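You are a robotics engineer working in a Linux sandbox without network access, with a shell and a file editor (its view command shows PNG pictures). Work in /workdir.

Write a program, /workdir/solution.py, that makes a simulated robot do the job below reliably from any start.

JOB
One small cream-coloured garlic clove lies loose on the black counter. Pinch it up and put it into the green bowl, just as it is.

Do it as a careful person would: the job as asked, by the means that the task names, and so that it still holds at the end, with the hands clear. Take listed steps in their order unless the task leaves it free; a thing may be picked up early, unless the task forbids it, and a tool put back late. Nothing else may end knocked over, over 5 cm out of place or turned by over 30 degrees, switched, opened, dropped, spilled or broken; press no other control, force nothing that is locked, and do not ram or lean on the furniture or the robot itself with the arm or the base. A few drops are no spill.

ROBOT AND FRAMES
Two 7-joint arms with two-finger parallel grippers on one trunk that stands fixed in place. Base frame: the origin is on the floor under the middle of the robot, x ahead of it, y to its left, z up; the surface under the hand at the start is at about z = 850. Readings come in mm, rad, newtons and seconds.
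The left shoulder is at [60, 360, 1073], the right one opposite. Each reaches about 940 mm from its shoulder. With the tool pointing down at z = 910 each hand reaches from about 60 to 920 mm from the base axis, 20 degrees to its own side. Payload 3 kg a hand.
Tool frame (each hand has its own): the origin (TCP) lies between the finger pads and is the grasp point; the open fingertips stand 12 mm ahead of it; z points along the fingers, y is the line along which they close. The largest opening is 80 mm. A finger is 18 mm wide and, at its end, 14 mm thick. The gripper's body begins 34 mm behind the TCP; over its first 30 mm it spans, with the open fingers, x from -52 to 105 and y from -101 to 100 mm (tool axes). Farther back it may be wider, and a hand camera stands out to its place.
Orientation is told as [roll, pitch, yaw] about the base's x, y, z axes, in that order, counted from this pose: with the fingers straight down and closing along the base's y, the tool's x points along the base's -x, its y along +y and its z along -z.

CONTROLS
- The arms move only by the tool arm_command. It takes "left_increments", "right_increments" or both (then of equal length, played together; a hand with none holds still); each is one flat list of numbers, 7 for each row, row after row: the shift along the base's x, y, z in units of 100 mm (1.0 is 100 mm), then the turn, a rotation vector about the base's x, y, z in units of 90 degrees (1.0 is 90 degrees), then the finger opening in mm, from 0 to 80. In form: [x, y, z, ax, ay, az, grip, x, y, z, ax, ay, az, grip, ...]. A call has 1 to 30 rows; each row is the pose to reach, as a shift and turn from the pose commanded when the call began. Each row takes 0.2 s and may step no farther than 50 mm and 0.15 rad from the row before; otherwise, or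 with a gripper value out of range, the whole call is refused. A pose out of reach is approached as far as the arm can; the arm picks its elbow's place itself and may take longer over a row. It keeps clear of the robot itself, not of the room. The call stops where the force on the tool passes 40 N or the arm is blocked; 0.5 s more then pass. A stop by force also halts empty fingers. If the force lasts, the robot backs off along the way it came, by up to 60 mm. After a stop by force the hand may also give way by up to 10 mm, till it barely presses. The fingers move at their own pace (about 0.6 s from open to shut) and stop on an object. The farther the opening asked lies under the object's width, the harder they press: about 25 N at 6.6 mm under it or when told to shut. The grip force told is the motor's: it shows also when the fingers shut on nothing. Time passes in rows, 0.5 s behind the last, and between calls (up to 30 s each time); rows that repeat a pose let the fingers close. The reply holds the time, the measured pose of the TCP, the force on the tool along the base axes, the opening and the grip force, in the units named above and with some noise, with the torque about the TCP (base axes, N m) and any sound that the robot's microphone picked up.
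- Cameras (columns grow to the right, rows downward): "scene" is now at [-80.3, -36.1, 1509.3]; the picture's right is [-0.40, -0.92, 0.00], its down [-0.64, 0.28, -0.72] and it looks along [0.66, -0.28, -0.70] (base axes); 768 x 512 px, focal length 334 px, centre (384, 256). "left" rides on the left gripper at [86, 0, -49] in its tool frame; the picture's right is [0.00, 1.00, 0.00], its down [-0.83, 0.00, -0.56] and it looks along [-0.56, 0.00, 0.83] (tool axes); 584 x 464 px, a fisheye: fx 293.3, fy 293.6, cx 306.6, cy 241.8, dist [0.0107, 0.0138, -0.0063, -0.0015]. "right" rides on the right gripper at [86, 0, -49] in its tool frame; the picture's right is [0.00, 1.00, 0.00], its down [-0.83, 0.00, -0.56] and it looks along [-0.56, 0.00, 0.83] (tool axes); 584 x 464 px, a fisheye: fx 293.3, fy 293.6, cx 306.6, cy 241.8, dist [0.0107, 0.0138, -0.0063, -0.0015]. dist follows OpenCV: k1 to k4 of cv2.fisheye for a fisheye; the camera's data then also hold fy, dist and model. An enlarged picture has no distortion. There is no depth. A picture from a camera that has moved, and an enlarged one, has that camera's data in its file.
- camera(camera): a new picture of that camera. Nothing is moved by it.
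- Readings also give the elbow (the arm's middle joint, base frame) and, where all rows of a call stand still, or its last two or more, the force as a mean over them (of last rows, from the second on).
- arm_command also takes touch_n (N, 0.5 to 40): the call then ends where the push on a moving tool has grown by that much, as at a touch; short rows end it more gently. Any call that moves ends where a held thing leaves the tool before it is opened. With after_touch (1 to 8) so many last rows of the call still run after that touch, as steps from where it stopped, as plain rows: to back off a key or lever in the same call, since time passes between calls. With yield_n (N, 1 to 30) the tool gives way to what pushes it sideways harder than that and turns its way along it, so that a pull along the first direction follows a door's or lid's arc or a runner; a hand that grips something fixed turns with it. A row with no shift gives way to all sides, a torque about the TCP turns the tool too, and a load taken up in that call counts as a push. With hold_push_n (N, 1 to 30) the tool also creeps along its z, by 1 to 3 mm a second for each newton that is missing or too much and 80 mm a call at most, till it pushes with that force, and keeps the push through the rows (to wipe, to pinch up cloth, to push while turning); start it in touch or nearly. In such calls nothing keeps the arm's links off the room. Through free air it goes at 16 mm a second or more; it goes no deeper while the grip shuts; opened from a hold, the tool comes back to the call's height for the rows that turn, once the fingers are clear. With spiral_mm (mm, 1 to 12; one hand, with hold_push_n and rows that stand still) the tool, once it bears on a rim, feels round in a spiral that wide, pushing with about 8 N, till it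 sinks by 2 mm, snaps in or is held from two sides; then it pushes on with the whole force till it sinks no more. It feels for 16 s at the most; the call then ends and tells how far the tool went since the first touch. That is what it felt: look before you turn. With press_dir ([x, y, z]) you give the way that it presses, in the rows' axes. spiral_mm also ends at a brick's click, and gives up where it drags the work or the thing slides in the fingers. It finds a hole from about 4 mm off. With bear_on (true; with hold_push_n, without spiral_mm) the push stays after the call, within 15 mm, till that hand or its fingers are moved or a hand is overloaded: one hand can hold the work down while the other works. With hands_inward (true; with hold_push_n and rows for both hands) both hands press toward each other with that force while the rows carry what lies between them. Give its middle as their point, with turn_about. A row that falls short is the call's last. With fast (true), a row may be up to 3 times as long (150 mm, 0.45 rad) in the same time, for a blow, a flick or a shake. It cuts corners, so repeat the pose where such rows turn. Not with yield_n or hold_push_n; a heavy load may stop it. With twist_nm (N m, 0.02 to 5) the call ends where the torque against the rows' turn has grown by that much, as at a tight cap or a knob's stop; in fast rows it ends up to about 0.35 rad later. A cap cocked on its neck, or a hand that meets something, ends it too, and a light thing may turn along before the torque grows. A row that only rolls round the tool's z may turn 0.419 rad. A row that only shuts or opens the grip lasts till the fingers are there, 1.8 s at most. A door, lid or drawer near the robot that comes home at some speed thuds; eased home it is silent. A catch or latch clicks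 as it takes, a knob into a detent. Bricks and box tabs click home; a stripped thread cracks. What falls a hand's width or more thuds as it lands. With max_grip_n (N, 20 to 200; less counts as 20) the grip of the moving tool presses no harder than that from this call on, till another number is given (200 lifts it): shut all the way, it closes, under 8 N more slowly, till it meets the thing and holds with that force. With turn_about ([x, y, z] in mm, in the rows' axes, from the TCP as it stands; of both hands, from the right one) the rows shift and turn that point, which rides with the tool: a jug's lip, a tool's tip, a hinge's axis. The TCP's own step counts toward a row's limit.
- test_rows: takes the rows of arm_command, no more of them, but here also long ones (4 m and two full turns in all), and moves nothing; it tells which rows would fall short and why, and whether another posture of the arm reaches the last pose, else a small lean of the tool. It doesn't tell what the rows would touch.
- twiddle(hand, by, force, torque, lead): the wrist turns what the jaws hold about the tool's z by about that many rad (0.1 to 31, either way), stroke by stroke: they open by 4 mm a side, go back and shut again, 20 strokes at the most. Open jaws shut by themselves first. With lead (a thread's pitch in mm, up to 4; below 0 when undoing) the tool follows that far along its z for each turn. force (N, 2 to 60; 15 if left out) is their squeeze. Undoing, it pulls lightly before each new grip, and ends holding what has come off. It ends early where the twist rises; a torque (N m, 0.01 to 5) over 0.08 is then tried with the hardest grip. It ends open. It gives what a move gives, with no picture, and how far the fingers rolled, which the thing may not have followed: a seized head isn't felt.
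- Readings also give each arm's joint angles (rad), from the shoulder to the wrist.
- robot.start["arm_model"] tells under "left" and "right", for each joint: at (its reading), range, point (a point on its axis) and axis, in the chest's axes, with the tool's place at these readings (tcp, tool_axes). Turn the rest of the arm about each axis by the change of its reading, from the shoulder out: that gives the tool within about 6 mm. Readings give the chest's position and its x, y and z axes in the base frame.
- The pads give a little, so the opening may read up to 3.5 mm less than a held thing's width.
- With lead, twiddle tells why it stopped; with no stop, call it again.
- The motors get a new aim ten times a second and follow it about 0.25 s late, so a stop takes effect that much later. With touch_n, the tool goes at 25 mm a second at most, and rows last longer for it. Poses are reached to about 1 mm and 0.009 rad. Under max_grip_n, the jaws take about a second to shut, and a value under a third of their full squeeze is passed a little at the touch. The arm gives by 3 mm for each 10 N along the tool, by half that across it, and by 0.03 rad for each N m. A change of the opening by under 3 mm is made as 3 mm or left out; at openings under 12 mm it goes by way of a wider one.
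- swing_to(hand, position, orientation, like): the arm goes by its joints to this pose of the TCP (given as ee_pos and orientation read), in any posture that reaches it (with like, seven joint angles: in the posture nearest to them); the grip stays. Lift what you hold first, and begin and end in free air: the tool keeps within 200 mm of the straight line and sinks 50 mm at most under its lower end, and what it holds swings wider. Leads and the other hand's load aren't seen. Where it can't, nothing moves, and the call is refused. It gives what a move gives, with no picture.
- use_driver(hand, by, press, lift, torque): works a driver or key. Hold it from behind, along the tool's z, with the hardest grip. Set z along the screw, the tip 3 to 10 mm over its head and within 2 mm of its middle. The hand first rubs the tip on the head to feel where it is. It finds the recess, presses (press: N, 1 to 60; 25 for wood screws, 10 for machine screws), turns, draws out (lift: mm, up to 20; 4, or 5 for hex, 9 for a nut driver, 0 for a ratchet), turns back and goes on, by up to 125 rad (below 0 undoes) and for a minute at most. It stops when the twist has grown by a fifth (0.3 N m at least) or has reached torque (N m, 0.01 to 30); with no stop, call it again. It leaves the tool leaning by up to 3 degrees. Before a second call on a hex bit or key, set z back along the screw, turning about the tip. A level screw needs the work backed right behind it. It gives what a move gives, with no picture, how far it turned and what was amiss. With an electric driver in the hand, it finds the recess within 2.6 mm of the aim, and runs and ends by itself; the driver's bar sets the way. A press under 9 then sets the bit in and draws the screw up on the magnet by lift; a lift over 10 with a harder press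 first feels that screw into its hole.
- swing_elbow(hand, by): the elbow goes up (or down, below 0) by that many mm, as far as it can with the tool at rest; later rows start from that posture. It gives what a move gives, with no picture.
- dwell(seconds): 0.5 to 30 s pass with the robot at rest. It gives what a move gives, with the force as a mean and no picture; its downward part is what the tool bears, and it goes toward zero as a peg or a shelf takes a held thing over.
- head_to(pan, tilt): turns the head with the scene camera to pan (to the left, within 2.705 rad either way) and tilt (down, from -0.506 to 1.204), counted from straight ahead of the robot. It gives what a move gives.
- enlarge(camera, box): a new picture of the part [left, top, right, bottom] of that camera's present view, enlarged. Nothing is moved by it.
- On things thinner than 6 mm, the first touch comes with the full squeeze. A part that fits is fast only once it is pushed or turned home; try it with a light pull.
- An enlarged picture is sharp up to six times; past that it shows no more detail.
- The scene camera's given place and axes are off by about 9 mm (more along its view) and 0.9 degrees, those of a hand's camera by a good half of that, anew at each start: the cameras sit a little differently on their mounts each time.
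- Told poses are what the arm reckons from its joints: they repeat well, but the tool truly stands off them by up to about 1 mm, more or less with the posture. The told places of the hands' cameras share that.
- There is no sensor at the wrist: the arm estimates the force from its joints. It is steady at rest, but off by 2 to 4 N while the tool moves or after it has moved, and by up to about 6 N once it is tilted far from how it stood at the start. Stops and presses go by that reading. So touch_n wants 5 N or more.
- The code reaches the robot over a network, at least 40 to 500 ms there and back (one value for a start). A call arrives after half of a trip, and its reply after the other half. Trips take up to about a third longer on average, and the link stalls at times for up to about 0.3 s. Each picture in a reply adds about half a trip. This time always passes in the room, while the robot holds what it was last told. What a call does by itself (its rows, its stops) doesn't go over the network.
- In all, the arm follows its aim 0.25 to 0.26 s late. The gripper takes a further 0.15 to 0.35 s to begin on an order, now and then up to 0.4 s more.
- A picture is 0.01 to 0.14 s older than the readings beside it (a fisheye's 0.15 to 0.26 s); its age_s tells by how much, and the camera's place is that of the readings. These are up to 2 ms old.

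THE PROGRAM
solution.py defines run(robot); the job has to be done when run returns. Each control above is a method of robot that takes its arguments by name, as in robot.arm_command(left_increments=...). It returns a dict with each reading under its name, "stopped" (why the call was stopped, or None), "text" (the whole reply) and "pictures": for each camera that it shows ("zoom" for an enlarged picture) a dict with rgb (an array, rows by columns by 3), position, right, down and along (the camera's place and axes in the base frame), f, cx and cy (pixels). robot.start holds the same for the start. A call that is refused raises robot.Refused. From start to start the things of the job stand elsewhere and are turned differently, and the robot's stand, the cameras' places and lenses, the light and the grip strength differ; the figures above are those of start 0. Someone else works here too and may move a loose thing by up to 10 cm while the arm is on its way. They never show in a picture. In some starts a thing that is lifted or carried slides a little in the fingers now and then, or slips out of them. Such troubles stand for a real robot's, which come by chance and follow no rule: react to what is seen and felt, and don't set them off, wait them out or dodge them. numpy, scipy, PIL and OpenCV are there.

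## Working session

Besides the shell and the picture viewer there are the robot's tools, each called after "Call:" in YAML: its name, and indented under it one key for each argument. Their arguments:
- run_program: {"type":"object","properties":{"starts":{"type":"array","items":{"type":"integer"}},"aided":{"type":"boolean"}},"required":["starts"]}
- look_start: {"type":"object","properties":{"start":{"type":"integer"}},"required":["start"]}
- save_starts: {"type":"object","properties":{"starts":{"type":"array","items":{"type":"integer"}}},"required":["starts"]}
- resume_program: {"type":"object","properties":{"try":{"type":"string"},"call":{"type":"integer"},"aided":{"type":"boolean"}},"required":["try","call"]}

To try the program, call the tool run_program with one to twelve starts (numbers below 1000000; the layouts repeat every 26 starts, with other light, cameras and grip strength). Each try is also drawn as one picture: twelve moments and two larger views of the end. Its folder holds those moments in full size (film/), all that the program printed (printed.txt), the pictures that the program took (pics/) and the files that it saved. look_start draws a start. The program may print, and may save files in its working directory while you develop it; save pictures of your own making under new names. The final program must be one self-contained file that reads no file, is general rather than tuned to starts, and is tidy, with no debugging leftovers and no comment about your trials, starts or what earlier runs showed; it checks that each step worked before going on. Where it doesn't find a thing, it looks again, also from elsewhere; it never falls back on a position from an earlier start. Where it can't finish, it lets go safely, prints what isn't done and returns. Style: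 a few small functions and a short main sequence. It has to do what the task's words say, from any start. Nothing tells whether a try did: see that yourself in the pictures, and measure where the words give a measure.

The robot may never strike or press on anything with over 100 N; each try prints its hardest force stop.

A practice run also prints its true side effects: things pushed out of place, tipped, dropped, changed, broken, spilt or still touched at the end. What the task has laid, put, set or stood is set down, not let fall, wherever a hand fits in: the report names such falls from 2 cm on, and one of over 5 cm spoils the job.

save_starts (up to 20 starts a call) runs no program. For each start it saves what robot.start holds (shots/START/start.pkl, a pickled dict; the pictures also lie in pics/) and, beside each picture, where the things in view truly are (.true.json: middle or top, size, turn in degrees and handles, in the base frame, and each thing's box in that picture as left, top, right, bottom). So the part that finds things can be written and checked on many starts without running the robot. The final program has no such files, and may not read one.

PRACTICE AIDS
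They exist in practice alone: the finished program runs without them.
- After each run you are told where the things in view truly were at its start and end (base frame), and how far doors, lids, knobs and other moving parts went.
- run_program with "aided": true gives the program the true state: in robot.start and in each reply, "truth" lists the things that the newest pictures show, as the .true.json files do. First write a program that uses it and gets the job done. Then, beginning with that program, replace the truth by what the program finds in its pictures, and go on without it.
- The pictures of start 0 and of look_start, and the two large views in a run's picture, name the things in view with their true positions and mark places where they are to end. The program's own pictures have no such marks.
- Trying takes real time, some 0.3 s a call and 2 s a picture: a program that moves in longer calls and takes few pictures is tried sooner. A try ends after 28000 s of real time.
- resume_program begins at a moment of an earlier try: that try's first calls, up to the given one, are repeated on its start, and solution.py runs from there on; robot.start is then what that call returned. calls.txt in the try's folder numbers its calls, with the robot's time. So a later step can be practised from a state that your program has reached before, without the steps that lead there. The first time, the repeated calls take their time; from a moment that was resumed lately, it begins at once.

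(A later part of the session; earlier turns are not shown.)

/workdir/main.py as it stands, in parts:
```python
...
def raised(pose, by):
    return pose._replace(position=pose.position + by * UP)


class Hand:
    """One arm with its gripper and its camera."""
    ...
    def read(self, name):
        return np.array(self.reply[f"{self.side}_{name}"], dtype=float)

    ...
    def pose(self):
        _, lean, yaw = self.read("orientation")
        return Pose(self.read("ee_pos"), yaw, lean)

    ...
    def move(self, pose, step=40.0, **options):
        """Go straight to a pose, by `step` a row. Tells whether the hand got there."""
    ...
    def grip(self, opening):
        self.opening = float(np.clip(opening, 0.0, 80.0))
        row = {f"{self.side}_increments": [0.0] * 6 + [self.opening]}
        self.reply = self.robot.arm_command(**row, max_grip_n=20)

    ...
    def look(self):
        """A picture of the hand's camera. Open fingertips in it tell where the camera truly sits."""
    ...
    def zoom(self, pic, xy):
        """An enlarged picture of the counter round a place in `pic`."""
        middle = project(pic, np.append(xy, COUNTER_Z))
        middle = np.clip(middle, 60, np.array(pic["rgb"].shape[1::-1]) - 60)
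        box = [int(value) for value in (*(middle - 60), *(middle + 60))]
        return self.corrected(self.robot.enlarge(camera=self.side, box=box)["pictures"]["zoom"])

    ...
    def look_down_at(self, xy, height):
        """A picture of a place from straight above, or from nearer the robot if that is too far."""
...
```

Call:
run_program:
  starts: [0,2,3,5,6,7,8,9,10,11,12,32]
  aided: true

```text
start 0: the program ran to its end; ended at 540 s after 336 calls; force stops 0; side effects: none; picture: runs/019_start0/film.png
truly, at the start (base frame, mm): bowl middle [548.0, -236.0, 884.0], turned 47.0 degrees; garlic husk middle [467.0, 28.0, 856.0], turned -90.0 degrees; garlic husk middle [467.0, 27.0, 853.0], turned -90.0 degrees; ramekin middle [687.0, 230.0, 873.0], turned -90.0 degrees
truly, at the end (base frame, mm): bowl middle [548.0, -236.0, 884.0], turned 47.0 degrees; garlic husk middle [522.0, 88.0, 856.0], turned 0.0 degrees; garlic husk middle [523.0, 88.0, 853.0], turned 0.0 degrees; ramekin middle [687.0, 230.0, 873.0], turned -90.0 degrees
clove lost [522.0, 88.0, 856.0]
31 pinches 0 stops 5 not ok

start 2: the program ran to its end; ended at 600 s after 373 calls; force stops 1, the hardest at 40 N; side effects: none; picture: runs/019_start2/film.png
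truly, at the start (base frame, mm): bowl middle [493.0, -291.0, 884.0], turned -74.0 degrees; garlic husk middle [417.0, 78.0, 856.0], turned -90.0 degrees; garlic husk middle [417.0, 77.0, 853.0], turned -90.0 degrees; ramekin middle [557.0, 280.0, 873.0], turned -90.0 degrees
truly, at the end (base frame, mm): bowl middle [493.0, -291.0, 884.0], turned -74.0 degrees; garlic husk middle [423.0, 127.0, 856.0], turned -51.0 degrees; garlic husk middle [423.0, 127.0, 853.0], turned -51.0 degrees; ramekin middle [557.0, 280.0, 873.0], turned -90.0 degrees
34 pinches 1 stops 11 not ok

start 3: the program ran to its end; ended at 34 s after 24 calls; force stops 0; side effects: none; picture: runs/019_start3/film.png
truly, at the start (base frame, mm): bowl middle [686.0, 137.0, 884.0], turned 23.0 degrees; garlic husk middle [467.0, 78.0, 856.0], turned -90.0 degrees; garlic husk middle [467.0, 77.0, 853.0], turned -90.0 degrees; ramekin middle [530.0, 312.0, 873.0], turned -90.0 degrees
truly, at the end (base frame, mm): bowl middle [686.0, 137.0, 884.0], turned 23.0 degrees; garlic husk middle [540.0, -16.0, 856.0], turned -157.0 degrees; garlic husk middle [539.0, -16.0, 853.0], turned -157.0 degrees; ramekin middle [530.0, 312.0, 873.0], turned -90.0 degrees
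clove lost [540.0, -16.0, 856.0]
1 pinches 0 stops 1 not ok

start 5: the program ran to its end; ended at 163 s after 107 calls; force stops 0; side effects: none; picture: runs/019_start5/film.png
truly, at the start (base frame, mm): bowl middle [696.0, -166.0, 884.0], turned 133.0 degrees; ramekin middle [644.0, 280.0, 873.0], turned -90.0 degrees
truly, at the end (base frame, mm): bowl middle [696.0, -166.0, 884.0], turned 133.0 degrees; garlic husk middle [422.0, 139.0, 856.0], turned 166.0 degrees; garlic husk middle [421.0, 139.0, 853.0], turned 166.0 degrees; ramekin middle [644.0, 280.0, 873.0], turned -90.0 degrees
clove lost [422.0, 139.0, 856.0]
9 pinches 0 stops 3 not ok

start 6: the program ran to its end; ended at 585 s after 387 calls; force stops 0; side effects: none; picture: runs/019_start6/film.png
truly, at the start (base frame, mm): bowl middle [771.0, -110.0, 884.0], turned 85.0 degrees; ramekin middle [596.0, 330.0, 873.0], turned -90.0 degrees; garlic husk middle [417.0, 128.0, 856.0], turned -90.0 degrees; garlic husk middle [417.0, 127.0, 853.0], turned -90.0 degrees
truly, at the end (base frame, mm): bowl middle [771.0, -110.0, 884.0], turned 85.0 degrees; garlic husk middle [435.0, 144.0, 856.0], turned -63.0 degrees; garlic husk middle [436.0, 143.0, 853.0], turned -63.0 degrees; ramekin middle [596.0, 330.0, 873.0], turned -90.0 degrees
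36 pinches 0 stops 4 not ok

start 7: the program ran to its end; ended at 199 s after 132 calls; force stops 0; side effects: none; picture: runs/019_start7/film.png
truly, at the start (base frame, mm): bowl middle [656.0, 116.0, 884.0], turned -150.0 degrees; ramekin middle [426.0, 330.0, 873.0], turned -90.0 degrees; garlic husk middle [417.0, 128.0, 856.0], turned -90.0 degrees; garlic husk middle [417.0, 127.0, 853.0], turned -90.0 degrees
truly, at the end (base frame, mm): bowl middle [656.0, 116.0, 884.0], turned -150.0 degrees; garlic husk middle [473.0, 103.0, 856.0], turned -91.0 degrees; garlic husk middle [473.0, 102.0, 853.0], turned -91.0 degrees; ramekin middle [426.0, 330.0, 873.0], turned -90.0 degrees
clove lost [473.0, 103.0, 856.0]
11 pinches 1 stops 1 not ok

start 8: the program ran to its end; ended at 124 s after 75 calls; force stops 0; side effects: none; picture: runs/019_start8/film.png
truly, at the start (base frame, mm): bowl middle [741.0, -126.0, 884.0], turned -41.0 degrees; garlic husk middle [417.0, 128.0, 856.0], turned -90.0 degrees; garlic husk middle [417.0, 127.0, 853.0], turned -90.0 degrees; ramekin middle [679.0, 330.0, 873.0], turned -90.0 degrees
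truly, at the end (base frame, mm): bowl middle [741.0, -126.0, 884.0], turned -41.0 degrees; garlic husk middle [467.0, 164.0, 856.0], turned 121.0 degrees; garlic husk middle [467.0, 165.0, 853.0], turned 121.0 degrees; ramekin middle [679.0, 330.0, 873.0], turned -90.0 degrees
clove lost [467.0, 164.0, 856.0]
6 pinches 0 stops 5 not ok

start 9: the program ran to its end; ended at 465 s after 307 calls; force stops 0; side effects: none; picture: runs/019_start9/film.png
truly, at the start (base frame, mm): bowl middle [607.0, -165.0, 884.0], turned -13.0 degrees; garlic husk middle [417.0, 28.0, 856.0], turned -90.0 degrees; garlic husk middle [417.0, 27.0, 853.0], turned -90.0 degrees; ramekin middle [480.0, 381.0, 873.0], turned -90.0 degrees
truly, at the end (base frame, mm): bowl middle [607.0, -165.0, 884.0], turned -13.0 degrees; garlic husk middle [467.0, 88.0, 856.0], turned 67.0 degrees; garlic husk middle [468.0, 89.0, 853.0], turned 67.0 degrees; ramekin middle [480.0, 381.0, 873.0], turned -90.0 degrees
clove lost [467.0, 88.0, 856.0]
27 pinches 0 stops 3 not ok

start 10: the program ran to its end; ended at 215 s after 147 calls; force stops 0; side effects: none; picture: runs/019_start10/film.png
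truly, at the start (base frame, mm): bowl middle [600.0, -73.0, 884.0], turned 146.0 degrees; ramekin middle [563.0, 280.0, 873.0], turned -90.0 degrees; garlic husk middle [417.0, 78.0, 856.0], turned -90.0 degrees; garlic husk middle [417.0, 77.0, 853.0], turned -90.0 degrees
truly, at the end (base frame, mm): bowl middle [600.0, -73.0, 884.0], turned 146.0 degrees; garlic husk middle [408.0, 84.0, 856.0], turned -90.0 degrees; garlic husk middle [408.0, 83.0, 853.0], turned -90.0 degrees; ramekin middle [563.0, 280.0, 873.0], turned -90.0 degrees
HEARD ['pop'] [90, 0, -23, 1.5]
13 pinches 0 stops 3 not ok

start 11: the program ran to its end; ended at 574 s after 371 calls; force stops 1, the hardest at 40 N; side effects: none; picture: runs/019_start11/film.png
truly, at the start (base frame, mm): bowl middle [402.0, -204.0, 884.0], turned 37.0 degrees; ramekin middle [480.0, 249.0, 873.0], turned -90.0 degrees; garlic husk middle [417.0, 78.0, 856.0], turned -90.0 degrees; garlic husk middle [417.0, 77.0, 853.0], turned -90.0 degrees
truly, at the end (base frame, mm): bowl middle [402.0, -204.0, 884.0], turned 37.0 degrees; garlic husk middle [372.0, 108.0, 856.0], turned -87.0 degrees; garlic husk middle [372.0, 107.0, 853.0], turned -87.0 degrees; ramekin middle [480.0, 249.0, 873.0], turned -90.0 degrees
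34 pinches 0 stops 6 not ok

start 12: the program ran to its end; ended at 610 s after 380 calls; force stops 0; side effects: none; picture: runs/019_start12/film.png
truly, at the start (base frame, mm): bowl middle [744.0, -224.0, 884.0], turned 167.0 degrees; garlic husk middle [417.0, 28.0, 856.0], turned -90.0 degrees; garlic husk middle [417.0, 27.0, 853.0], turned -90.0 degrees; ramekin middle [546.0, 230.0, 873.0], turned -90.0 degrees
truly, at the end (base frame, mm): bowl middle [744.0, -224.0, 884.0], turned 167.0 degrees; garlic husk middle [426.0, 51.0, 856.0], turned -90.0 degrees; garlic husk middle [426.0, 50.0, 853.0], turned -90.0 degrees; ramekin middle [546.0, 230.0, 873.0], turned -90.0 degrees
34 pinches 0 stops 6 not ok

start 32: the program ran to its end; ended at 762 s after 397 calls; force stops 0; side effects: none; picture: runs/019_start32/film.png
truly, at the start (base frame, mm): bowl middle [771.0, -110.0, 884.0], turned 85.0 degrees; ramekin middle [596.0, 330.0, 873.0], turned -90.0 degrees; garlic husk middle [417.0, 128.0, 856.0], turned -90.0 degrees; garlic husk middle [417.0, 127.0, 853.0], turned -90.0 degrees
truly, at the end (base frame, mm): bowl middle [771.0, -110.0, 884.0], turned 85.0 degrees; garlic husk middle [477.0, 148.0, 856.0], turned -37.0 degrees; garlic husk middle [477.0, 148.0, 853.0], turned -37.0 degrees; ramekin middle [596.0, 330.0, 873.0], turned -90.0 degrees
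clove lost [477.0, 148.0, 856.0]
35 pinches 0 stops 7 not ok
```

```bash
cd /workdir; cat > ana9.py <<'E'
import json,glob,sys,collections
import numpy as np
S=collections.defaultdict(list)
for r in sys.argv[1:]:
  for f in glob.glob(f'runs/{r}_*/out.json'):
    for o in json.load(open(f)): o['f']=f.split('/')[1]; S[(o['s'][0],o['s'][2],o['s'][3])].append(o)
def tag(o): return ('P' if o['heard'] else '')+('S' if o['stop'] else '')+('.' if o['ok'] and abs(o['turn'])<=8 else 't' if o['ok'] else 'X' if abs(o['turn'])>8 else 'x')
cols=sorted({k[1:] for k in S})
print('dyaw ',''.join(f'{str(c):14s}' for c in cols))
for d in sorted({k[0] for k in S}):
    print(f'{d:5d}',''.join(f"{''.join(tag(o) for o in S.get((d,*c),[])):14s}" for c in cols))
for v in S.values():
    for o in v:
        if o['heard'] or o['stop']: print(o)
E
python3 ana9.py 019
```

```text
dyaw  (-23, -1.5)   (-23, 1.5)    (23, -1.5)    (23, 1.5)     (34, -1.5)    (34, 1.5)     
 -105 .             ..X.          ...           ...           .             .             
  -90 ..            xXtx          ...           ...           ...           ...           
  -75 t..           ....          .X.X          ...           Xtt           .....         
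  -60 .X..          ..                          ....          XXX.          ..            
  -45 ...X          t.            ttt           ..            tXSXxX        .             
  -30 xx            xxxx          ttt           tttt          tt.           ttt           
  -15 ....          ..            ....          .....         ....          ...           
    0 ...           ..            .             ...           ..            ..            
   15 tttt          ....t         tXt           tttt          Xtttt         tXX           
   30 tt            .tt           XX            xxxX          XXt           ttt           
   45 tt..tt                      x...          SxXXX         .xx.          XXx           
   60 ....          ..X..         XXx           ..            XXXXX         .....         
   75 ...           ..            ...           ...           ..            ....          
   90 ..            P..           tX            ....          ttt           ....          
  105 tX.           t.                          ..            ...           .             
{'s': [-45, 0, 34, -1.5], 'dz': -0.1, 'z0': 864.9, 'up': 0.0, 'ok': False, 'W': 21.0, 'turn': -9, 'heard': [], 'stop': 'stopped in row 1 (right hand): the held thing left the tool; the commanded pose is now the', 'steps': [[11.3, 10.8, 0.1, 0.0, [-0.3, -1.0, 0.2]], [8.3, 8.8, 2.6, 0.3, [-0.3, -0.5, 1.1]], [5.3, 1.8, 0.1, 0.3, [0.0, -0.8, 0.2]]], 'ori': [0.003, 0.597, -0.785], 'husks': [[[465.0, 101.0, 856.0], -99.0, 90], [[465.0, 100.0, 853.0], -99.0, 90]], 'f': '019_start7'}
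{'s': [45, 0, 23, 1.5], 'dz': 0.4, 'z0': 865.0, 'up': 0.0, 'ok': False, 'W': 25.3, 'turn': 4, 'heard': [], 'stop': 'stopped in row 1 (right hand): the force on the tool passed its limit at 40 N (the reading', 'steps': [[27.3, 27.2, 0.1, 0.0, [2.4, 0.4, 2.2]], [24.3, 24.2, 0.1, 0.0, [2.4, 0.4, 2.2]], [21.3, 21.2, 0.1, 0.8, [2.3, -1.5, 3.7]]], 'ori': [0.004, 0.401, 0.784], 'husks': [[[414.0, 110.0, 856.0], -86.0, 90], [[414.0, 109.0, 853.0], -86.0, 90]], 'f': '019_start2'}
{'s': [90, 0, -23, 1.5], 'dz': 0.6, 'z0': 865.2, 'up': 0.0, 'ok': True, 'W': 26.7, 'turn': 0, 'heard': ['pop'], 'stop': None, 'steps': [[29.1, 28.7, 0.0, -0.3, [-0.4, -1.2, 0.4]], [26.1, 27.4, 4.4, -0.1, [0.2, -1.0, 1.0]], [23.1, 27.2, 16.6, -0.1, [0.3, -0.9, 0.2]]], 'ori': [-0.002, -0.403, 1.571], 'husks': [[[408.0, 84.0, 856.0], -90.0, 90], [[408.0, 83.0, 853.0], -90.0, 90]], 'f': '019_start10'}
```

```bash
cd /workdir && tail -22 runs/019_start10/calls.txt | cut -c1-250; python3 - <<'E'
import json
for o in json.load(open('runs/019_start10/out.json')): print(o['s'],o['ok'],o['W'],o['turn'],o['dz'],[s[:4] for s in o['steps']])
E
grep -l pop runs/*/printed.txt runs/*/log.txt runs/*/out.json 2>/dev/null
```

```text
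126 180.0 s arm_command
127 185.0 s arm_command
128 186.4 s arm_command
129 187.9 s arm_command
130 189.2 s arm_command
131 190.6 s arm_command
132 191.9 s arm_command
133 193.3 s arm_command
134 194.2 s arm_command
135 195.2 s arm_command
136 196.4 s arm_command
137 197.2 s arm_command
138 202.3 s arm_command
139 203.7 s arm_command
140 205.2 s arm_command
141 206.6 s arm_command
142 207.9 s arm_command
143 209.2 s arm_command
144 210.2 s arm_command
145 211.7 s arm_command
146 212.5 s arm_command
147 214.7 s arm_command
[0, 0, -23, -1.5] True 15.1 0 0.5 [[16.9, 16.7, 0.0, 0.0], [13.9, 15.3, 5.0, 0.2], [10.9, 15.0, 12.7, 0.3]]
[-60, 0, 23, 1.5] True 23.9 2 0.3 [[25.8, 26.2, 0.0, 0.0], [22.8, 23.5, 10.6, 0.0], [19.8, 23.5, 16.8, 0.0]]
[0, 0, 23, -1.5] True 15.0 1 0.6 [[16.8, 16.7, 0.1, 0.0], [13.8, 15.0, 4.9, 0.2], [10.8, 14.8, 16.3, 0.2]]
[-30, 0, -23, -1.5] False 19.3 -8 0.5 [[18.0, 17.7, 0.0, 0.0], [15.0, 15.1, 1.7, 0.8], [12.0, 12.9, 2.6, 2.0]]
[90, 0, -23, -1.5] True 26.7 1 0.4 [[28.3, 28.4, 0.0, 0.1], [25.3, 27.4, 5.8, 0.1], [22.3, 27.2, 19.3, 0.1]]
[30, 0, 34, 1.5] True 22.7 32 0.2 [[15.6, 15.1, 0.0, 0.0], [12.6, 14.5, 6.7, 0.0], [9.6, 14.5, 18.3, 0.0]]
[60, 0, 23, -1.5] False 26.7 -10 0.3 [[16.9, 17.3, 0.0, 0.0], [13.9, 14.3, 0.0, 0.0], [10.9, 11.2, 0.1, 0.0]]
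[75, 0, 23, -1.5] True 27.2 0 0.4 [[28.7, 28.2, 0.1, 0.0], [25.7, 27.0, 5.7, 0.0], [22.7, 27.0, 16.2, 0.0]]
[90, 0, 34, 1.5] True 26.7 1 0.5 [[29.0, 28.1, 0.1, 0.0], [26.0, 27.4, 7.4, 0.1], [23.0, 27.4, 16.8, 0.1]]
[15, 0, 23, 1.5] True 18.9 16 0.4 [[15.0, 15.1, 0.1, -0.1], [12.0, 13.4, 4.3, 0.0], [9.0, 13.3, 20.2, 0.1]]
[45, 0, 23, 1.5] False 25.2 15 0.2 [[24.4, 24.3, 0.2, 0.0], [21.4, 21.4, 0.3, 0.7], [18.4, 18.5, 0.9, 0.9]]
[-75, 0, -23, -1.5] True 26.0 -2 0.3 [[27.6, 27.5, 0.0, 0.1], [24.6, 24.8, 0.8, 0.1], [21.6, 24.8, 12.9, 0.1]]
[90, 0, -23, 1.5] True 26.7 0 0.6 [[29.1, 28.7, 0.0, -0.3], [26.1, 27.4, 4.4, -0.1], [23.1, 27.2, 16.6, -0.1]]
runs/014_start5/printed.txt
runs/019_start10/printed.txt
runs/019_start10/out.json
```

```bash
cd /workdir && cat > exp10.py <<'E'


def run(robot):
    H = Hand(robot, 'right'); H.opening = 35.1
    print(H.pose, H.read('finger_gap'))
    def say():
        print(H.opening, H.read('finger_gap'), H.read('gripper_force'), H.read('ft_force'), H.read('ee_pos'), H.reply.get('heard'), [(t['name'], t['centre'], t['yaw'], t['tilt'], t.get('size')) for t in H.reply.get('truth', []) if 'garlic' in t['name']])
    for o in (32.1, 29.1, 26.1, 23.1):
        H.grip(o); say()
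    H.move(raised(H.pose, 60)); say()
    H.zoom(H.look(), H.pose.position[:2])
    H.move(raised(H.pose, -43)); say()
    H.grip(40); say()
    H.grip(80)
    xy = H.pose.position[:2]
    H.move(raised(H.pose, 100))
    H.zoom(H.look_down_at(xy, 200), xy); say()
E
cat main.py exp10.py > solution.py
```

```text
(no output)
```

Call:
resume_program:
  try: "019_start10"
  call: 139
  aided: true

```text
start 10: the program ran to its end; ended at 220 s after 15 calls; force stops 0; side effects: none; picture: runs/020_start10/film.png
truly, at the start (base frame, mm): bowl middle [600.0, -73.0, 884.0], turned 146.0 degrees; ramekin middle [563.0, 280.0, 873.0], turned -90.0 degrees; garlic husk middle [417.0, 78.0, 856.0], turned -90.0 degrees; garlic husk middle [417.0, 77.0, 853.0], turned -90.0 degrees
truly, at the end (base frame, mm): bowl middle [600.0, -73.0, 884.0], turned 146.0 degrees; garlic husk middle [408.0, 84.0, 856.0], turned -89.0 degrees; garlic husk middle [408.0, 83.0, 853.0], turned -89.0 degrees; ramekin middle [563.0, 280.0, 873.0], turned -90.0 degrees
Pose(position=array([407.4,  91.7, 866.6]), yaw=np.float64(1.571), lean=np.float64(-0.405)) 34.9
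32.1 31.8 0.2 [ 0.6 -2.5  0.9] [407.4  91.6 866.7] None [('garlic husk', [409.0, 84.0, 856.0], -90.0, 90, [13.0, 13.0, 27.0]), ('garlic husk', [409.0, 83.0, 853.0], -90.0, 90, [15.0, 9.0, 27.0])]
29.1 28.7 0.0 [ 0.6 -2.5  0.9] [407.5  91.6 866.7] None [('garlic husk', [408.0, 84.0, 856.0], -90.0, 90, [13.0, 13.0, 27.0]), ('garlic husk', [408.0, 83.0, 853.0], -90.0, 90, [15.0, 9.0, 27.0])]
26.1 27.4 4.5 [ 0.6 -2.5  0.9] [407.4  91.6 866.7] None [('garlic husk', [407.0, 84.0, 856.0], -89.0, 90, [13.0, 13.0, 27.0]), ('garlic husk', [407.0, 83.0, 853.0], -89.0, 90, [15.0, 9.0, 27.0])]
23.1 27.2 16.0 [ 0.6 -2.4  0.9] [407.5  91.6 866.7] None [('garlic husk', [407.0, 84.0, 856.0], -89.0, 90, [13.0, 13.0, 27.0]), ('garlic husk', [407.0, 83.0, 853.0], -89.0, 90, [15.0, 9.0, 27.0])]
23.1 27.2 16.6 [-0.4 -1.4 -0.4] [407.3  91.7 927. ] None [('garlic husk', [407.0, 84.0, 916.0], -89.0, 90, [13.0, 13.0, 27.0]), ('garlic husk', [407.0, 83.0, 913.0], -89.0, 90, [15.0, 9.0, 27.0])]
23.1 27.2 16.6 [-0.1 -1.9  0.7] [408.   91.8 883.5] None [('garlic husk', [408.0, 84.0, 873.0], -89.0, 90, [13.0, 13.0, 27.0]), ('garlic husk', [408.0, 83.0, 870.0], -89.0, 90, [15.0, 9.0, 27.0])]
40.0 40.1 0.1 [ 0.  -1.8  0.8] [408.1  91.7 883.6] None [('garlic husk', [408.0, 84.0, 856.0], -89.0, 90, [13.0, 13.0, 27.0]), ('garlic husk', [408.0, 83.0, 853.0], -89.0, 90, [15.0, 9.0, 27.0])]
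80.0 80.1 0.1 [-0.7 -1.  -0.8] [451.8  91.7 962.4] None [('garlic husk', [408.0, 84.0, 856.0], -89.0, 90, [13.0, 13.0, 27.0]), ('garlic husk', [408.0, 83.0, 853.0], -89.0, 90, [15.0, 9.0, 27.0])]
```

Call:
resume_program:
  try: "019_start10"
  call: 140
  aided: true

```text
start 10: the program ran to its end; ended at 221 s after 15 calls; force stops 0; side effects: none; picture: runs/021_start10/film.png
truly, at the start (base frame, mm): bowl middle [600.0, -73.0, 884.0], turned 146.0 degrees; ramekin middle [563.0, 280.0, 873.0], turned -90.0 degrees; garlic husk middle [417.0, 78.0, 856.0], turned -90.0 degrees; garlic husk middle [417.0, 77.0, 853.0], turned -90.0 degrees
truly, at the end (base frame, mm): bowl middle [600.0, -73.0, 884.0], turned 146.0 degrees; garlic husk middle [408.0, 84.0, 856.0], turned -90.0 degrees; garlic husk middle [408.0, 81.0, 853.0], turned -89.0 degrees; ramekin middle [563.0, 280.0, 873.0], turned -90.0 degrees
Pose(position=array([408.8,  91.5, 865.1]), yaw=np.float64(1.571), lean=np.float64(-0.403)) 34.9
32.1 31.8 0.0 [-0.5 -1.3  0.4] [408.   91.4 864.9] None [('garlic husk', [409.0, 84.0, 856.0], -90.0, 90, [13.0, 13.0, 27.0]), ('garlic husk', [409.0, 83.0, 853.0], -90.0, 90, [15.0, 9.0, 27.0])]
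29.1 28.7 0.2 [-0.4 -1.2  0.4] [408.   91.4 864.9] None [('garlic husk', [408.0, 84.0, 856.0], -90.0, 90, [13.0, 13.0, 27.0]), ('garlic husk', [408.0, 83.0, 853.0], -90.0, 90, [15.0, 9.0, 27.0])]
26.1 27.4 4.4 [ 0.3 -1.   1. ] [408.   91.4 865.1] pop [('garlic husk', [408.0, 84.0, 856.0], -90.0, 90, [13.0, 13.0, 27.0]), ('garlic husk', [408.0, 83.0, 853.0], -90.0, 90, [15.0, 9.0, 27.0])]
23.1 27.2 16.0 [ 0.3 -1.1  0.4] [408.   91.3 865.1] None [('garlic husk', [408.0, 84.0, 856.0], -90.0, 90, [13.0, 13.0, 27.0]), ('garlic husk', [408.0, 83.0, 853.0], -90.0, 90, [15.0, 9.0, 27.0])]
23.1 27.2 16.4 [ 0.5 -2.  -0.6] [407.8  92.  924.5] None [('garlic husk', [408.0, 84.0, 916.0], -90.0, 90, [13.0, 13.0, 27.0]), ('garlic husk', [408.0, 81.0, 853.0], -89.0, 90, [15.0, 9.0, 27.0])]
23.1 27.2 16.2 [ 0.3 -1.6  2. ] [408.1  92.2 881.7] None [('garlic clove', [408.0, 83.0, 872.0], -90.0, 90, [15.0, 13.0, 27.0]), ('garlic husk', [408.0, 84.0, 873.0], -90.0, 90, [13.0, 13.0, 27.0]), ('garlic husk', [408.0, 81.0, 853.0], -89.0, 90, [15.0, 9.0, 27.0])]
40.0 40.1 0.0 [ 0.7 -1.5  2.2] [408.2  92.1 881.7] None [('garlic clove', [408.0, 83.0, 855.0], -90.0, 90, [15.0, 13.0, 27.0]), ('garlic husk', [408.0, 84.0, 856.0], -90.0, 90, [13.0, 13.0, 27.0]), ('garlic husk', [408.0, 81.0, 853.0], -89.0, 90, [15.0, 9.0, 27.0])]
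80.0 80.1 0.0 [-1.4 -2.3  1.9] [452.5  92.9 961.7] None [('garlic clove', [408.0, 83.0, 855.0], -90.0, 90, [15.0, 13.0, 27.0]), ('garlic husk', [408.0, 84.0, 856.0], -90.0, 90, [13.0, 13.0, 27.0]), ('garlic husk', [408.0, 81.0, 853.0], -89.0, 90, [15.0, 9.0, 27.0])]
```

```bash
cd /workdir && cat > exp10.py <<'E'


def run(robot):
    H = Hand(robot, 'right'); H.opening = 35.1
    def say():
        print(H.opening, H.read('finger_gap'), H.read('gripper_force'), H.read('ft_force'), H.read('ee_pos'), H.reply.get('heard'), [(t['centre'], t['yaw']) for t in H.reply.get('truth', []) if 'garlic' in t['name']][:1])
    for seq in SEQS:
        print(seq)
        for o in seq:
            H.grip(o); say()
            if H.reply.get('heard'): return
        H.grip(34.9)
E
(cat main.py exp10.py; echo "SEQS=[(30.2,27.2,24.2),(29.8,26.8,23.8),(30.8,27.8,24.8),(31.4,28.4,25.4),(29.4,26.4,23.4),(29.1,26.1,23.1),(32,29,26,23)]") > solution.py
```

```text
(no output)
```

Call:
resume_program:
  try: "019_start10"
  call: 140
  aided: true

```text
start 10: the program ran to its end; ended at 242 s after 29 calls; force stops 0; side effects: none; picture: runs/022_start10/film.png
truly, at the start (base frame, mm): bowl middle [600.0, -73.0, 884.0], turned 146.0 degrees; ramekin middle [563.0, 280.0, 873.0], turned -90.0 degrees; garlic husk middle [417.0, 78.0, 856.0], turned -90.0 degrees; garlic husk middle [417.0, 77.0, 853.0], turned -90.0 degrees
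truly, at the end (base frame, mm): bowl middle [600.0, -73.0, 884.0], turned 146.0 degrees; garlic husk middle [408.0, 84.0, 856.0], turned -90.0 degrees; garlic husk middle [408.0, 83.0, 853.0], turned -90.0 degrees; ramekin middle [563.0, 280.0, 873.0], turned -90.0 degrees
(30.2, 27.2, 24.2)
30.2 29.8 0.0 [-0.5 -1.3  0.4] [408.   91.4 864.9] None [([409.0, 84.0, 856.0], -90.0)]
27.2 27.4 0.7 [-0.4 -1.2  0.3] [408.   91.4 864.9] None [([408.0, 84.0, 856.0], -89.0)]
24.2 27.4 12.7 [-0.5 -1.3  0.4] [408.   91.4 864.9] None [([408.0, 84.0, 856.0], -89.0)]
(29.8, 26.8, 23.8)
29.8 30.3 0.1 [-0.5 -1.3  0.5] [408.   91.4 864.9] None [([408.0, 84.0, 856.0], -89.0)]
26.8 27.4 0.3 [-0.4 -1.3  0.4] [408.   91.4 864.9] None [([408.0, 84.0, 856.0], -89.0)]
23.8 27.4 12.7 [-0.4 -1.4  0.3] [408.   91.4 864.9] None [([408.0, 84.0, 856.0], -89.0)]
(30.8, 27.8, 24.8)
30.8 31.3 0.1 [-0.4 -1.3  0.3] [408.1  91.4 864.9] None [([408.0, 84.0, 856.0], -89.0)]
27.8 28.2 0.1 [-0.5 -1.3  0.3] [408.   91.4 864.9] None [([408.0, 84.0, 856.0], -89.0)]
24.8 27.2 9.9 [-0.5 -1.4  0.4] [408.   91.4 864.9] None [([408.0, 84.0, 856.0], -90.0)]
(31.4, 28.4, 25.4)
31.4 31.3 0.1 [-0.5 -1.3  0.3] [408.   91.4 864.9] None [([408.0, 84.0, 856.0], -90.0)]
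28.4 28.2 0.1 [-0.5 -1.4  0.3] [408.   91.4 864.9] None [([408.0, 84.0, 856.0], -90.0)]
25.4 27.2 6.8 [-0.5 -1.3  0.3] [408.   91.4 864.9] None [([408.0, 84.0, 856.0], -90.0)]
(29.4, 26.4, 23.4)
29.4 29.2 0.0 [-0.5 -1.3  0.3] [408.   91.4 864.9] None [([408.0, 84.0, 856.0], -90.0)]
26.4 27.2 3.5 [-0.5 -1.3  0.4] [408.   91.4 864.9] None [([408.0, 84.0, 856.0], -90.0)]
23.4 27.2 16.1 [-0.5 -1.4  0.3] [408.   91.4 864.9] None [([408.0, 84.0, 856.0], -90.0)]
(29.1, 26.1, 23.1)
29.1 29.2 0.0 [-0.4 -1.3  0.3] [408.   91.4 864.9] None [([408.0, 84.0, 856.0], -90.0)]
26.1 27.2 3.2 [-0.5 -1.4  0.3] [408.   91.4 864.9] None [([408.0, 84.0, 856.0], -90.0)]
23.1 27.2 16.4 [-0.4 -1.4  0.3] [408.   91.4 864.9] None [([408.0, 84.0, 856.0], -90.0)]
(32, 29, 26, 23)
32.0 32.1 0.0 [-0.4 -1.4  0.2] [408.   91.4 864.9] None [([408.0, 84.0, 856.0], -90.0)]
29.0 29.2 0.1 [-0.4 -1.3  0.3] [408.   91.4 864.9] None [([408.0, 84.0, 856.0], -90.0)]
26.0 27.2 3.6 [-0.4 -1.4  0.3] [408.   91.4 864.9] None [([408.0, 84.0, 856.0], -90.0)]
23.0 27.2 16.4 [-0.4 -1.3  0.2] [408.   91.4 864.9] None [([408.0, 84.0, 856.0], -90.0)]
```

```bash
cd /workdir && (cat main.py exp10.py; echo "SEQS=[(31.8,28.8,25.8,22.8)]") > solution.py
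```

```text
(no output)
```

Call:
resume_program:
  try: "019_start10"
  call: 140
  aided: true

```text
start 10: the program ran to its end; ended at 209 s after 3 calls; force stops 0; side effects: clove husk a is still touched; clove husk b is still touched; picture: runs/023_start10/film.png
truly, at the start (base frame, mm): bowl middle [600.0, -73.0, 884.0], turned 146.0 degrees; ramekin middle [563.0, 280.0, 873.0], turned -90.0 degrees; garlic husk middle [417.0, 78.0, 856.0], turned -90.0 degrees; garlic husk middle [417.0, 77.0, 853.0], turned -90.0 degrees
truly, at the end (base frame, mm): bowl middle [600.0, -73.0, 884.0], turned 146.0 degrees; garlic husk middle [408.0, 84.0, 856.0], turned -90.0 degrees; garlic husk middle [408.0, 83.0, 853.0], turned -90.0 degrees; ramekin middle [563.0, 280.0, 873.0], turned -90.0 degrees
(31.8, 28.8, 25.8, 22.8)
31.8 31.8 0.0 [-0.5 -1.2  0.4] [408.   91.4 864.9] None [([409.0, 84.0, 856.0], -90.0)]
28.8 28.7 0.2 [-0.4 -1.3  0.4] [408.   91.4 864.9] None [([408.0, 84.0, 856.0], -90.0)]
25.8 27.4 4.4 [ 0.2 -1.   1.1] [408.   91.4 865.1] pop [([408.0, 84.0, 856.0], -90.0)]
```

```bash
cd /workdir && (cat main.py exp10.py; echo "SEQS=[(29.4,26.4,23.4)]") > solution.py
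```

```text
(no output)
```

Call:
resume_program:
  try: "019_start10"
  call: 140
  aided: true

```text
start 10: the program ran to its end; ended at 210 s after 4 calls; force stops 0; side effects: none; picture: runs/024_start10/film.png
truly, at the start (base frame, mm): bowl middle [600.0, -73.0, 884.0], turned 146.0 degrees; ramekin middle [563.0, 280.0, 873.0], turned -90.0 degrees; garlic husk middle [417.0, 78.0, 856.0], turned -90.0 degrees; garlic husk middle [417.0, 77.0, 853.0], turned -90.0 degrees
truly, at the end (base frame, mm): bowl middle [600.0, -73.0, 884.0], turned 146.0 degrees; garlic husk middle [408.0, 84.0, 856.0], turned -89.0 degrees; garlic husk middle [408.0, 83.0, 853.0], turned -89.0 degrees; ramekin middle [563.0, 280.0, 873.0], turned -90.0 degrees
(29.4, 26.4, 23.4)
29.4 29.8 0.0 [-0.5 -1.3  0.4] [408.   91.4 864.9] None [([409.0, 84.0, 856.0], -90.0)]
26.4 27.4 2.6 [-0.4 -1.2  0.4] [408.   91.4 864.9] None [([408.0, 84.0, 856.0], -89.0)]
23.4 27.4 16.0 [-0.4 -1.3  0.3] [408.   91.4 864.9] None [([408.0, 84.0, 856.0], -89.0)]
```

```bash
cd /workdir && (cat main.py exp10.py; echo "SEQS=[(31.1,28.1,25.1,22.1)]") > solution.py
```

```text
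(no output)
```

Call:
resume_program:
  try: "019_start10"
  call: 140
  aided: true

```text
start 10: the program ran to its end; ended at 212 s after 5 calls; force stops 0; side effects: none; picture: runs/025_start10/film.png
truly, at the start (base frame, mm): bowl middle [600.0, -73.0, 884.0], turned 146.0 degrees; ramekin middle [563.0, 280.0, 873.0], turned -90.0 degrees; garlic husk middle [417.0, 78.0, 856.0], turned -90.0 degrees; garlic husk middle [417.0, 77.0, 853.0], turned -90.0 degrees
truly, at the end (base frame, mm): bowl middle [600.0, -73.0, 884.0], turned 146.0 degrees; garlic husk middle [408.0, 84.0, 856.0], turned -90.0 degrees; garlic husk middle [408.0, 83.0, 853.0], turned -90.0 degrees; ramekin middle [563.0, 280.0, 873.0], turned -90.0 degrees
(31.1, 28.1, 25.1, 22.1)
31.1 30.8 0.0 [-0.5 -1.2  0.5] [408.   91.4 864.9] None [([409.0, 84.0, 856.0], -90.0)]
28.1 27.9 0.2 [-0.4 -1.2  0.4] [408.   91.4 864.9] None [([408.0, 84.0, 856.0], -90.0)]
25.1 27.2 7.6 [-0.4 -1.3  0.4] [408.   91.4 864.9] None [([408.0, 84.0, 856.0], -90.0)]
22.1 27.2 19.4 [-0.5 -1.3  0.3] [408.   91.4 864.9] None [([408.0, 84.0, 856.0], -90.0)]
```

```bash
cd /workdir && for d in runs/018_*; do echo $d $(grep -m1 plan_grasp $d/log.txt | cut -c20-80) $(grep "max_grip_n" $d/log.txt | grep -o "ask [0-9.]* gap [0-9.]* gf [0-9.]*" | sed -n 3,6p | tr '\n' '|'); done
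```

```text
runs/018_start10 [415.8 80.8 862. ] yaw 75 lean 0 op 38.2 (0.2s) ask 29.2 gap 29.6 gf 0.1|ask 26.2 gap 27.5 gf 6.4|ask 23.2 gap 27.5 gf 19.3|ask 38.2 gap 38.6 gf 0.2|
runs/018_start27 [417.7 31. 862. ] yaw -105 lean 0 op 38.3 (0.3s) ask 29.3 gap 29.6 gf 0.1|ask 26.3 gap 27.6 gf 12.6|ask 23.3 gap 27.5 gf 20.9|ask 38.3 gap 38.5 gf 0.1|
runs/018_start28 [414.8 81.1 862. ] yaw 75 lean 0 op 38.4 (0.3s) ask 29.4 gap 29.3 gf 0.0|ask 26.4 gap 27.5 gf 4.5|ask 23.4 gap 27.5 gf 16.9|ask 38.4 gap 38.6 gf 0.1|
runs/018_start29 [466.4 80.6 862. ] yaw 75 lean 0 op 38.2 (0.3s) ask 29.2 gap 29.2 gf 0.0|ask 26.2 gap 27.5 gf 3.9|ask 23.2 gap 27.5 gf 14.7|ask 38.2 gap 38.4 gf 0.0|
runs/018_start30 [464.8 35.5 865. ] yaw 100 lean 34 op 37.4 (0.3s) ask 28.4 gap 28.4 gf 0.1|ask 25.4 gap 25.6 gf 0.0|ask 22.4 gap 22.5 gf 0.1|ask 19.4 gap 19.4 gf 0.1|
runs/018_start31 [416.3 80.2 862. ] yaw 75 lean 0 op 38.2 (0.3s) ask 29.2 gap 29.4 gf 0.1|ask 26.2 gap 27.5 gf 12.6|ask 23.2 gap 27.5 gf 20.5|ask 38.2 gap 38.6 gf 0.1|
runs/018_start32 [415.7 132.1 862. ] yaw 75 lean 0 op 38.2 (0.3s) ask 29.2 gap 29.4 gf 0.0|ask 26.2 gap 27.5 gf 5.1|ask 23.2 gap 27.5 gf 15.4|ask 38.2 gap 38.6 gf 0.1|
runs/018_start33 [415.8 131.4 862. ] yaw 75 lean 0 op 38.3 (0.3s) ask 29.3 gap 29.4 gf 0.1|ask 26.3 gap 27.6 gf 5.1|ask 23.3 gap 27.6 gf 17.0|ask 38.3 gap 38.5 gf 0.0|
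runs/018_start34 [416.6 131.8 862. ] yaw 75 lean 0 op 38.2 (0.3s) ask 29.2 gap 29.2 gf 0.1|ask 26.2 gap 27.8 gf 4.2|ask 23.2 gap 27.8 gf 13.0|ask 38.2 gap 38.5 gf 0.1|
runs/018_start37 [416.1 81.2 862. ] yaw 75 lean 0 op 38.2 (0.3s) ask 29.2 gap 29.1 gf 0.1|ask 26.2 gap 27.5 gf 3.0|ask 23.2 gap 27.5 gf 17.1|ask 38.2 gap 38.6 gf 0.1|
runs/018_start38 [415.4 31.3 862. ] yaw 75 lean 0 op 38.2 (0.3s) ask 29.2 gap 29.3 gf 0.1|ask 26.2 gap 27.7 gf 11.4|ask 23.2 gap 27.4 gf 21.0|ask 38.2 gap 38.4 gf 0.1|
runs/018_start4 [465.5 37.3 865. ] yaw 100 lean 34 op 37.6 (0.3s) ask 28.6 gap 28.2 gf 0.0|ask 25.6 gap 25.3 gf 0.1|ask 22.6 gap 22.3 gf 0.0|ask 19.6 gap 19.4 gf 0.1|
```

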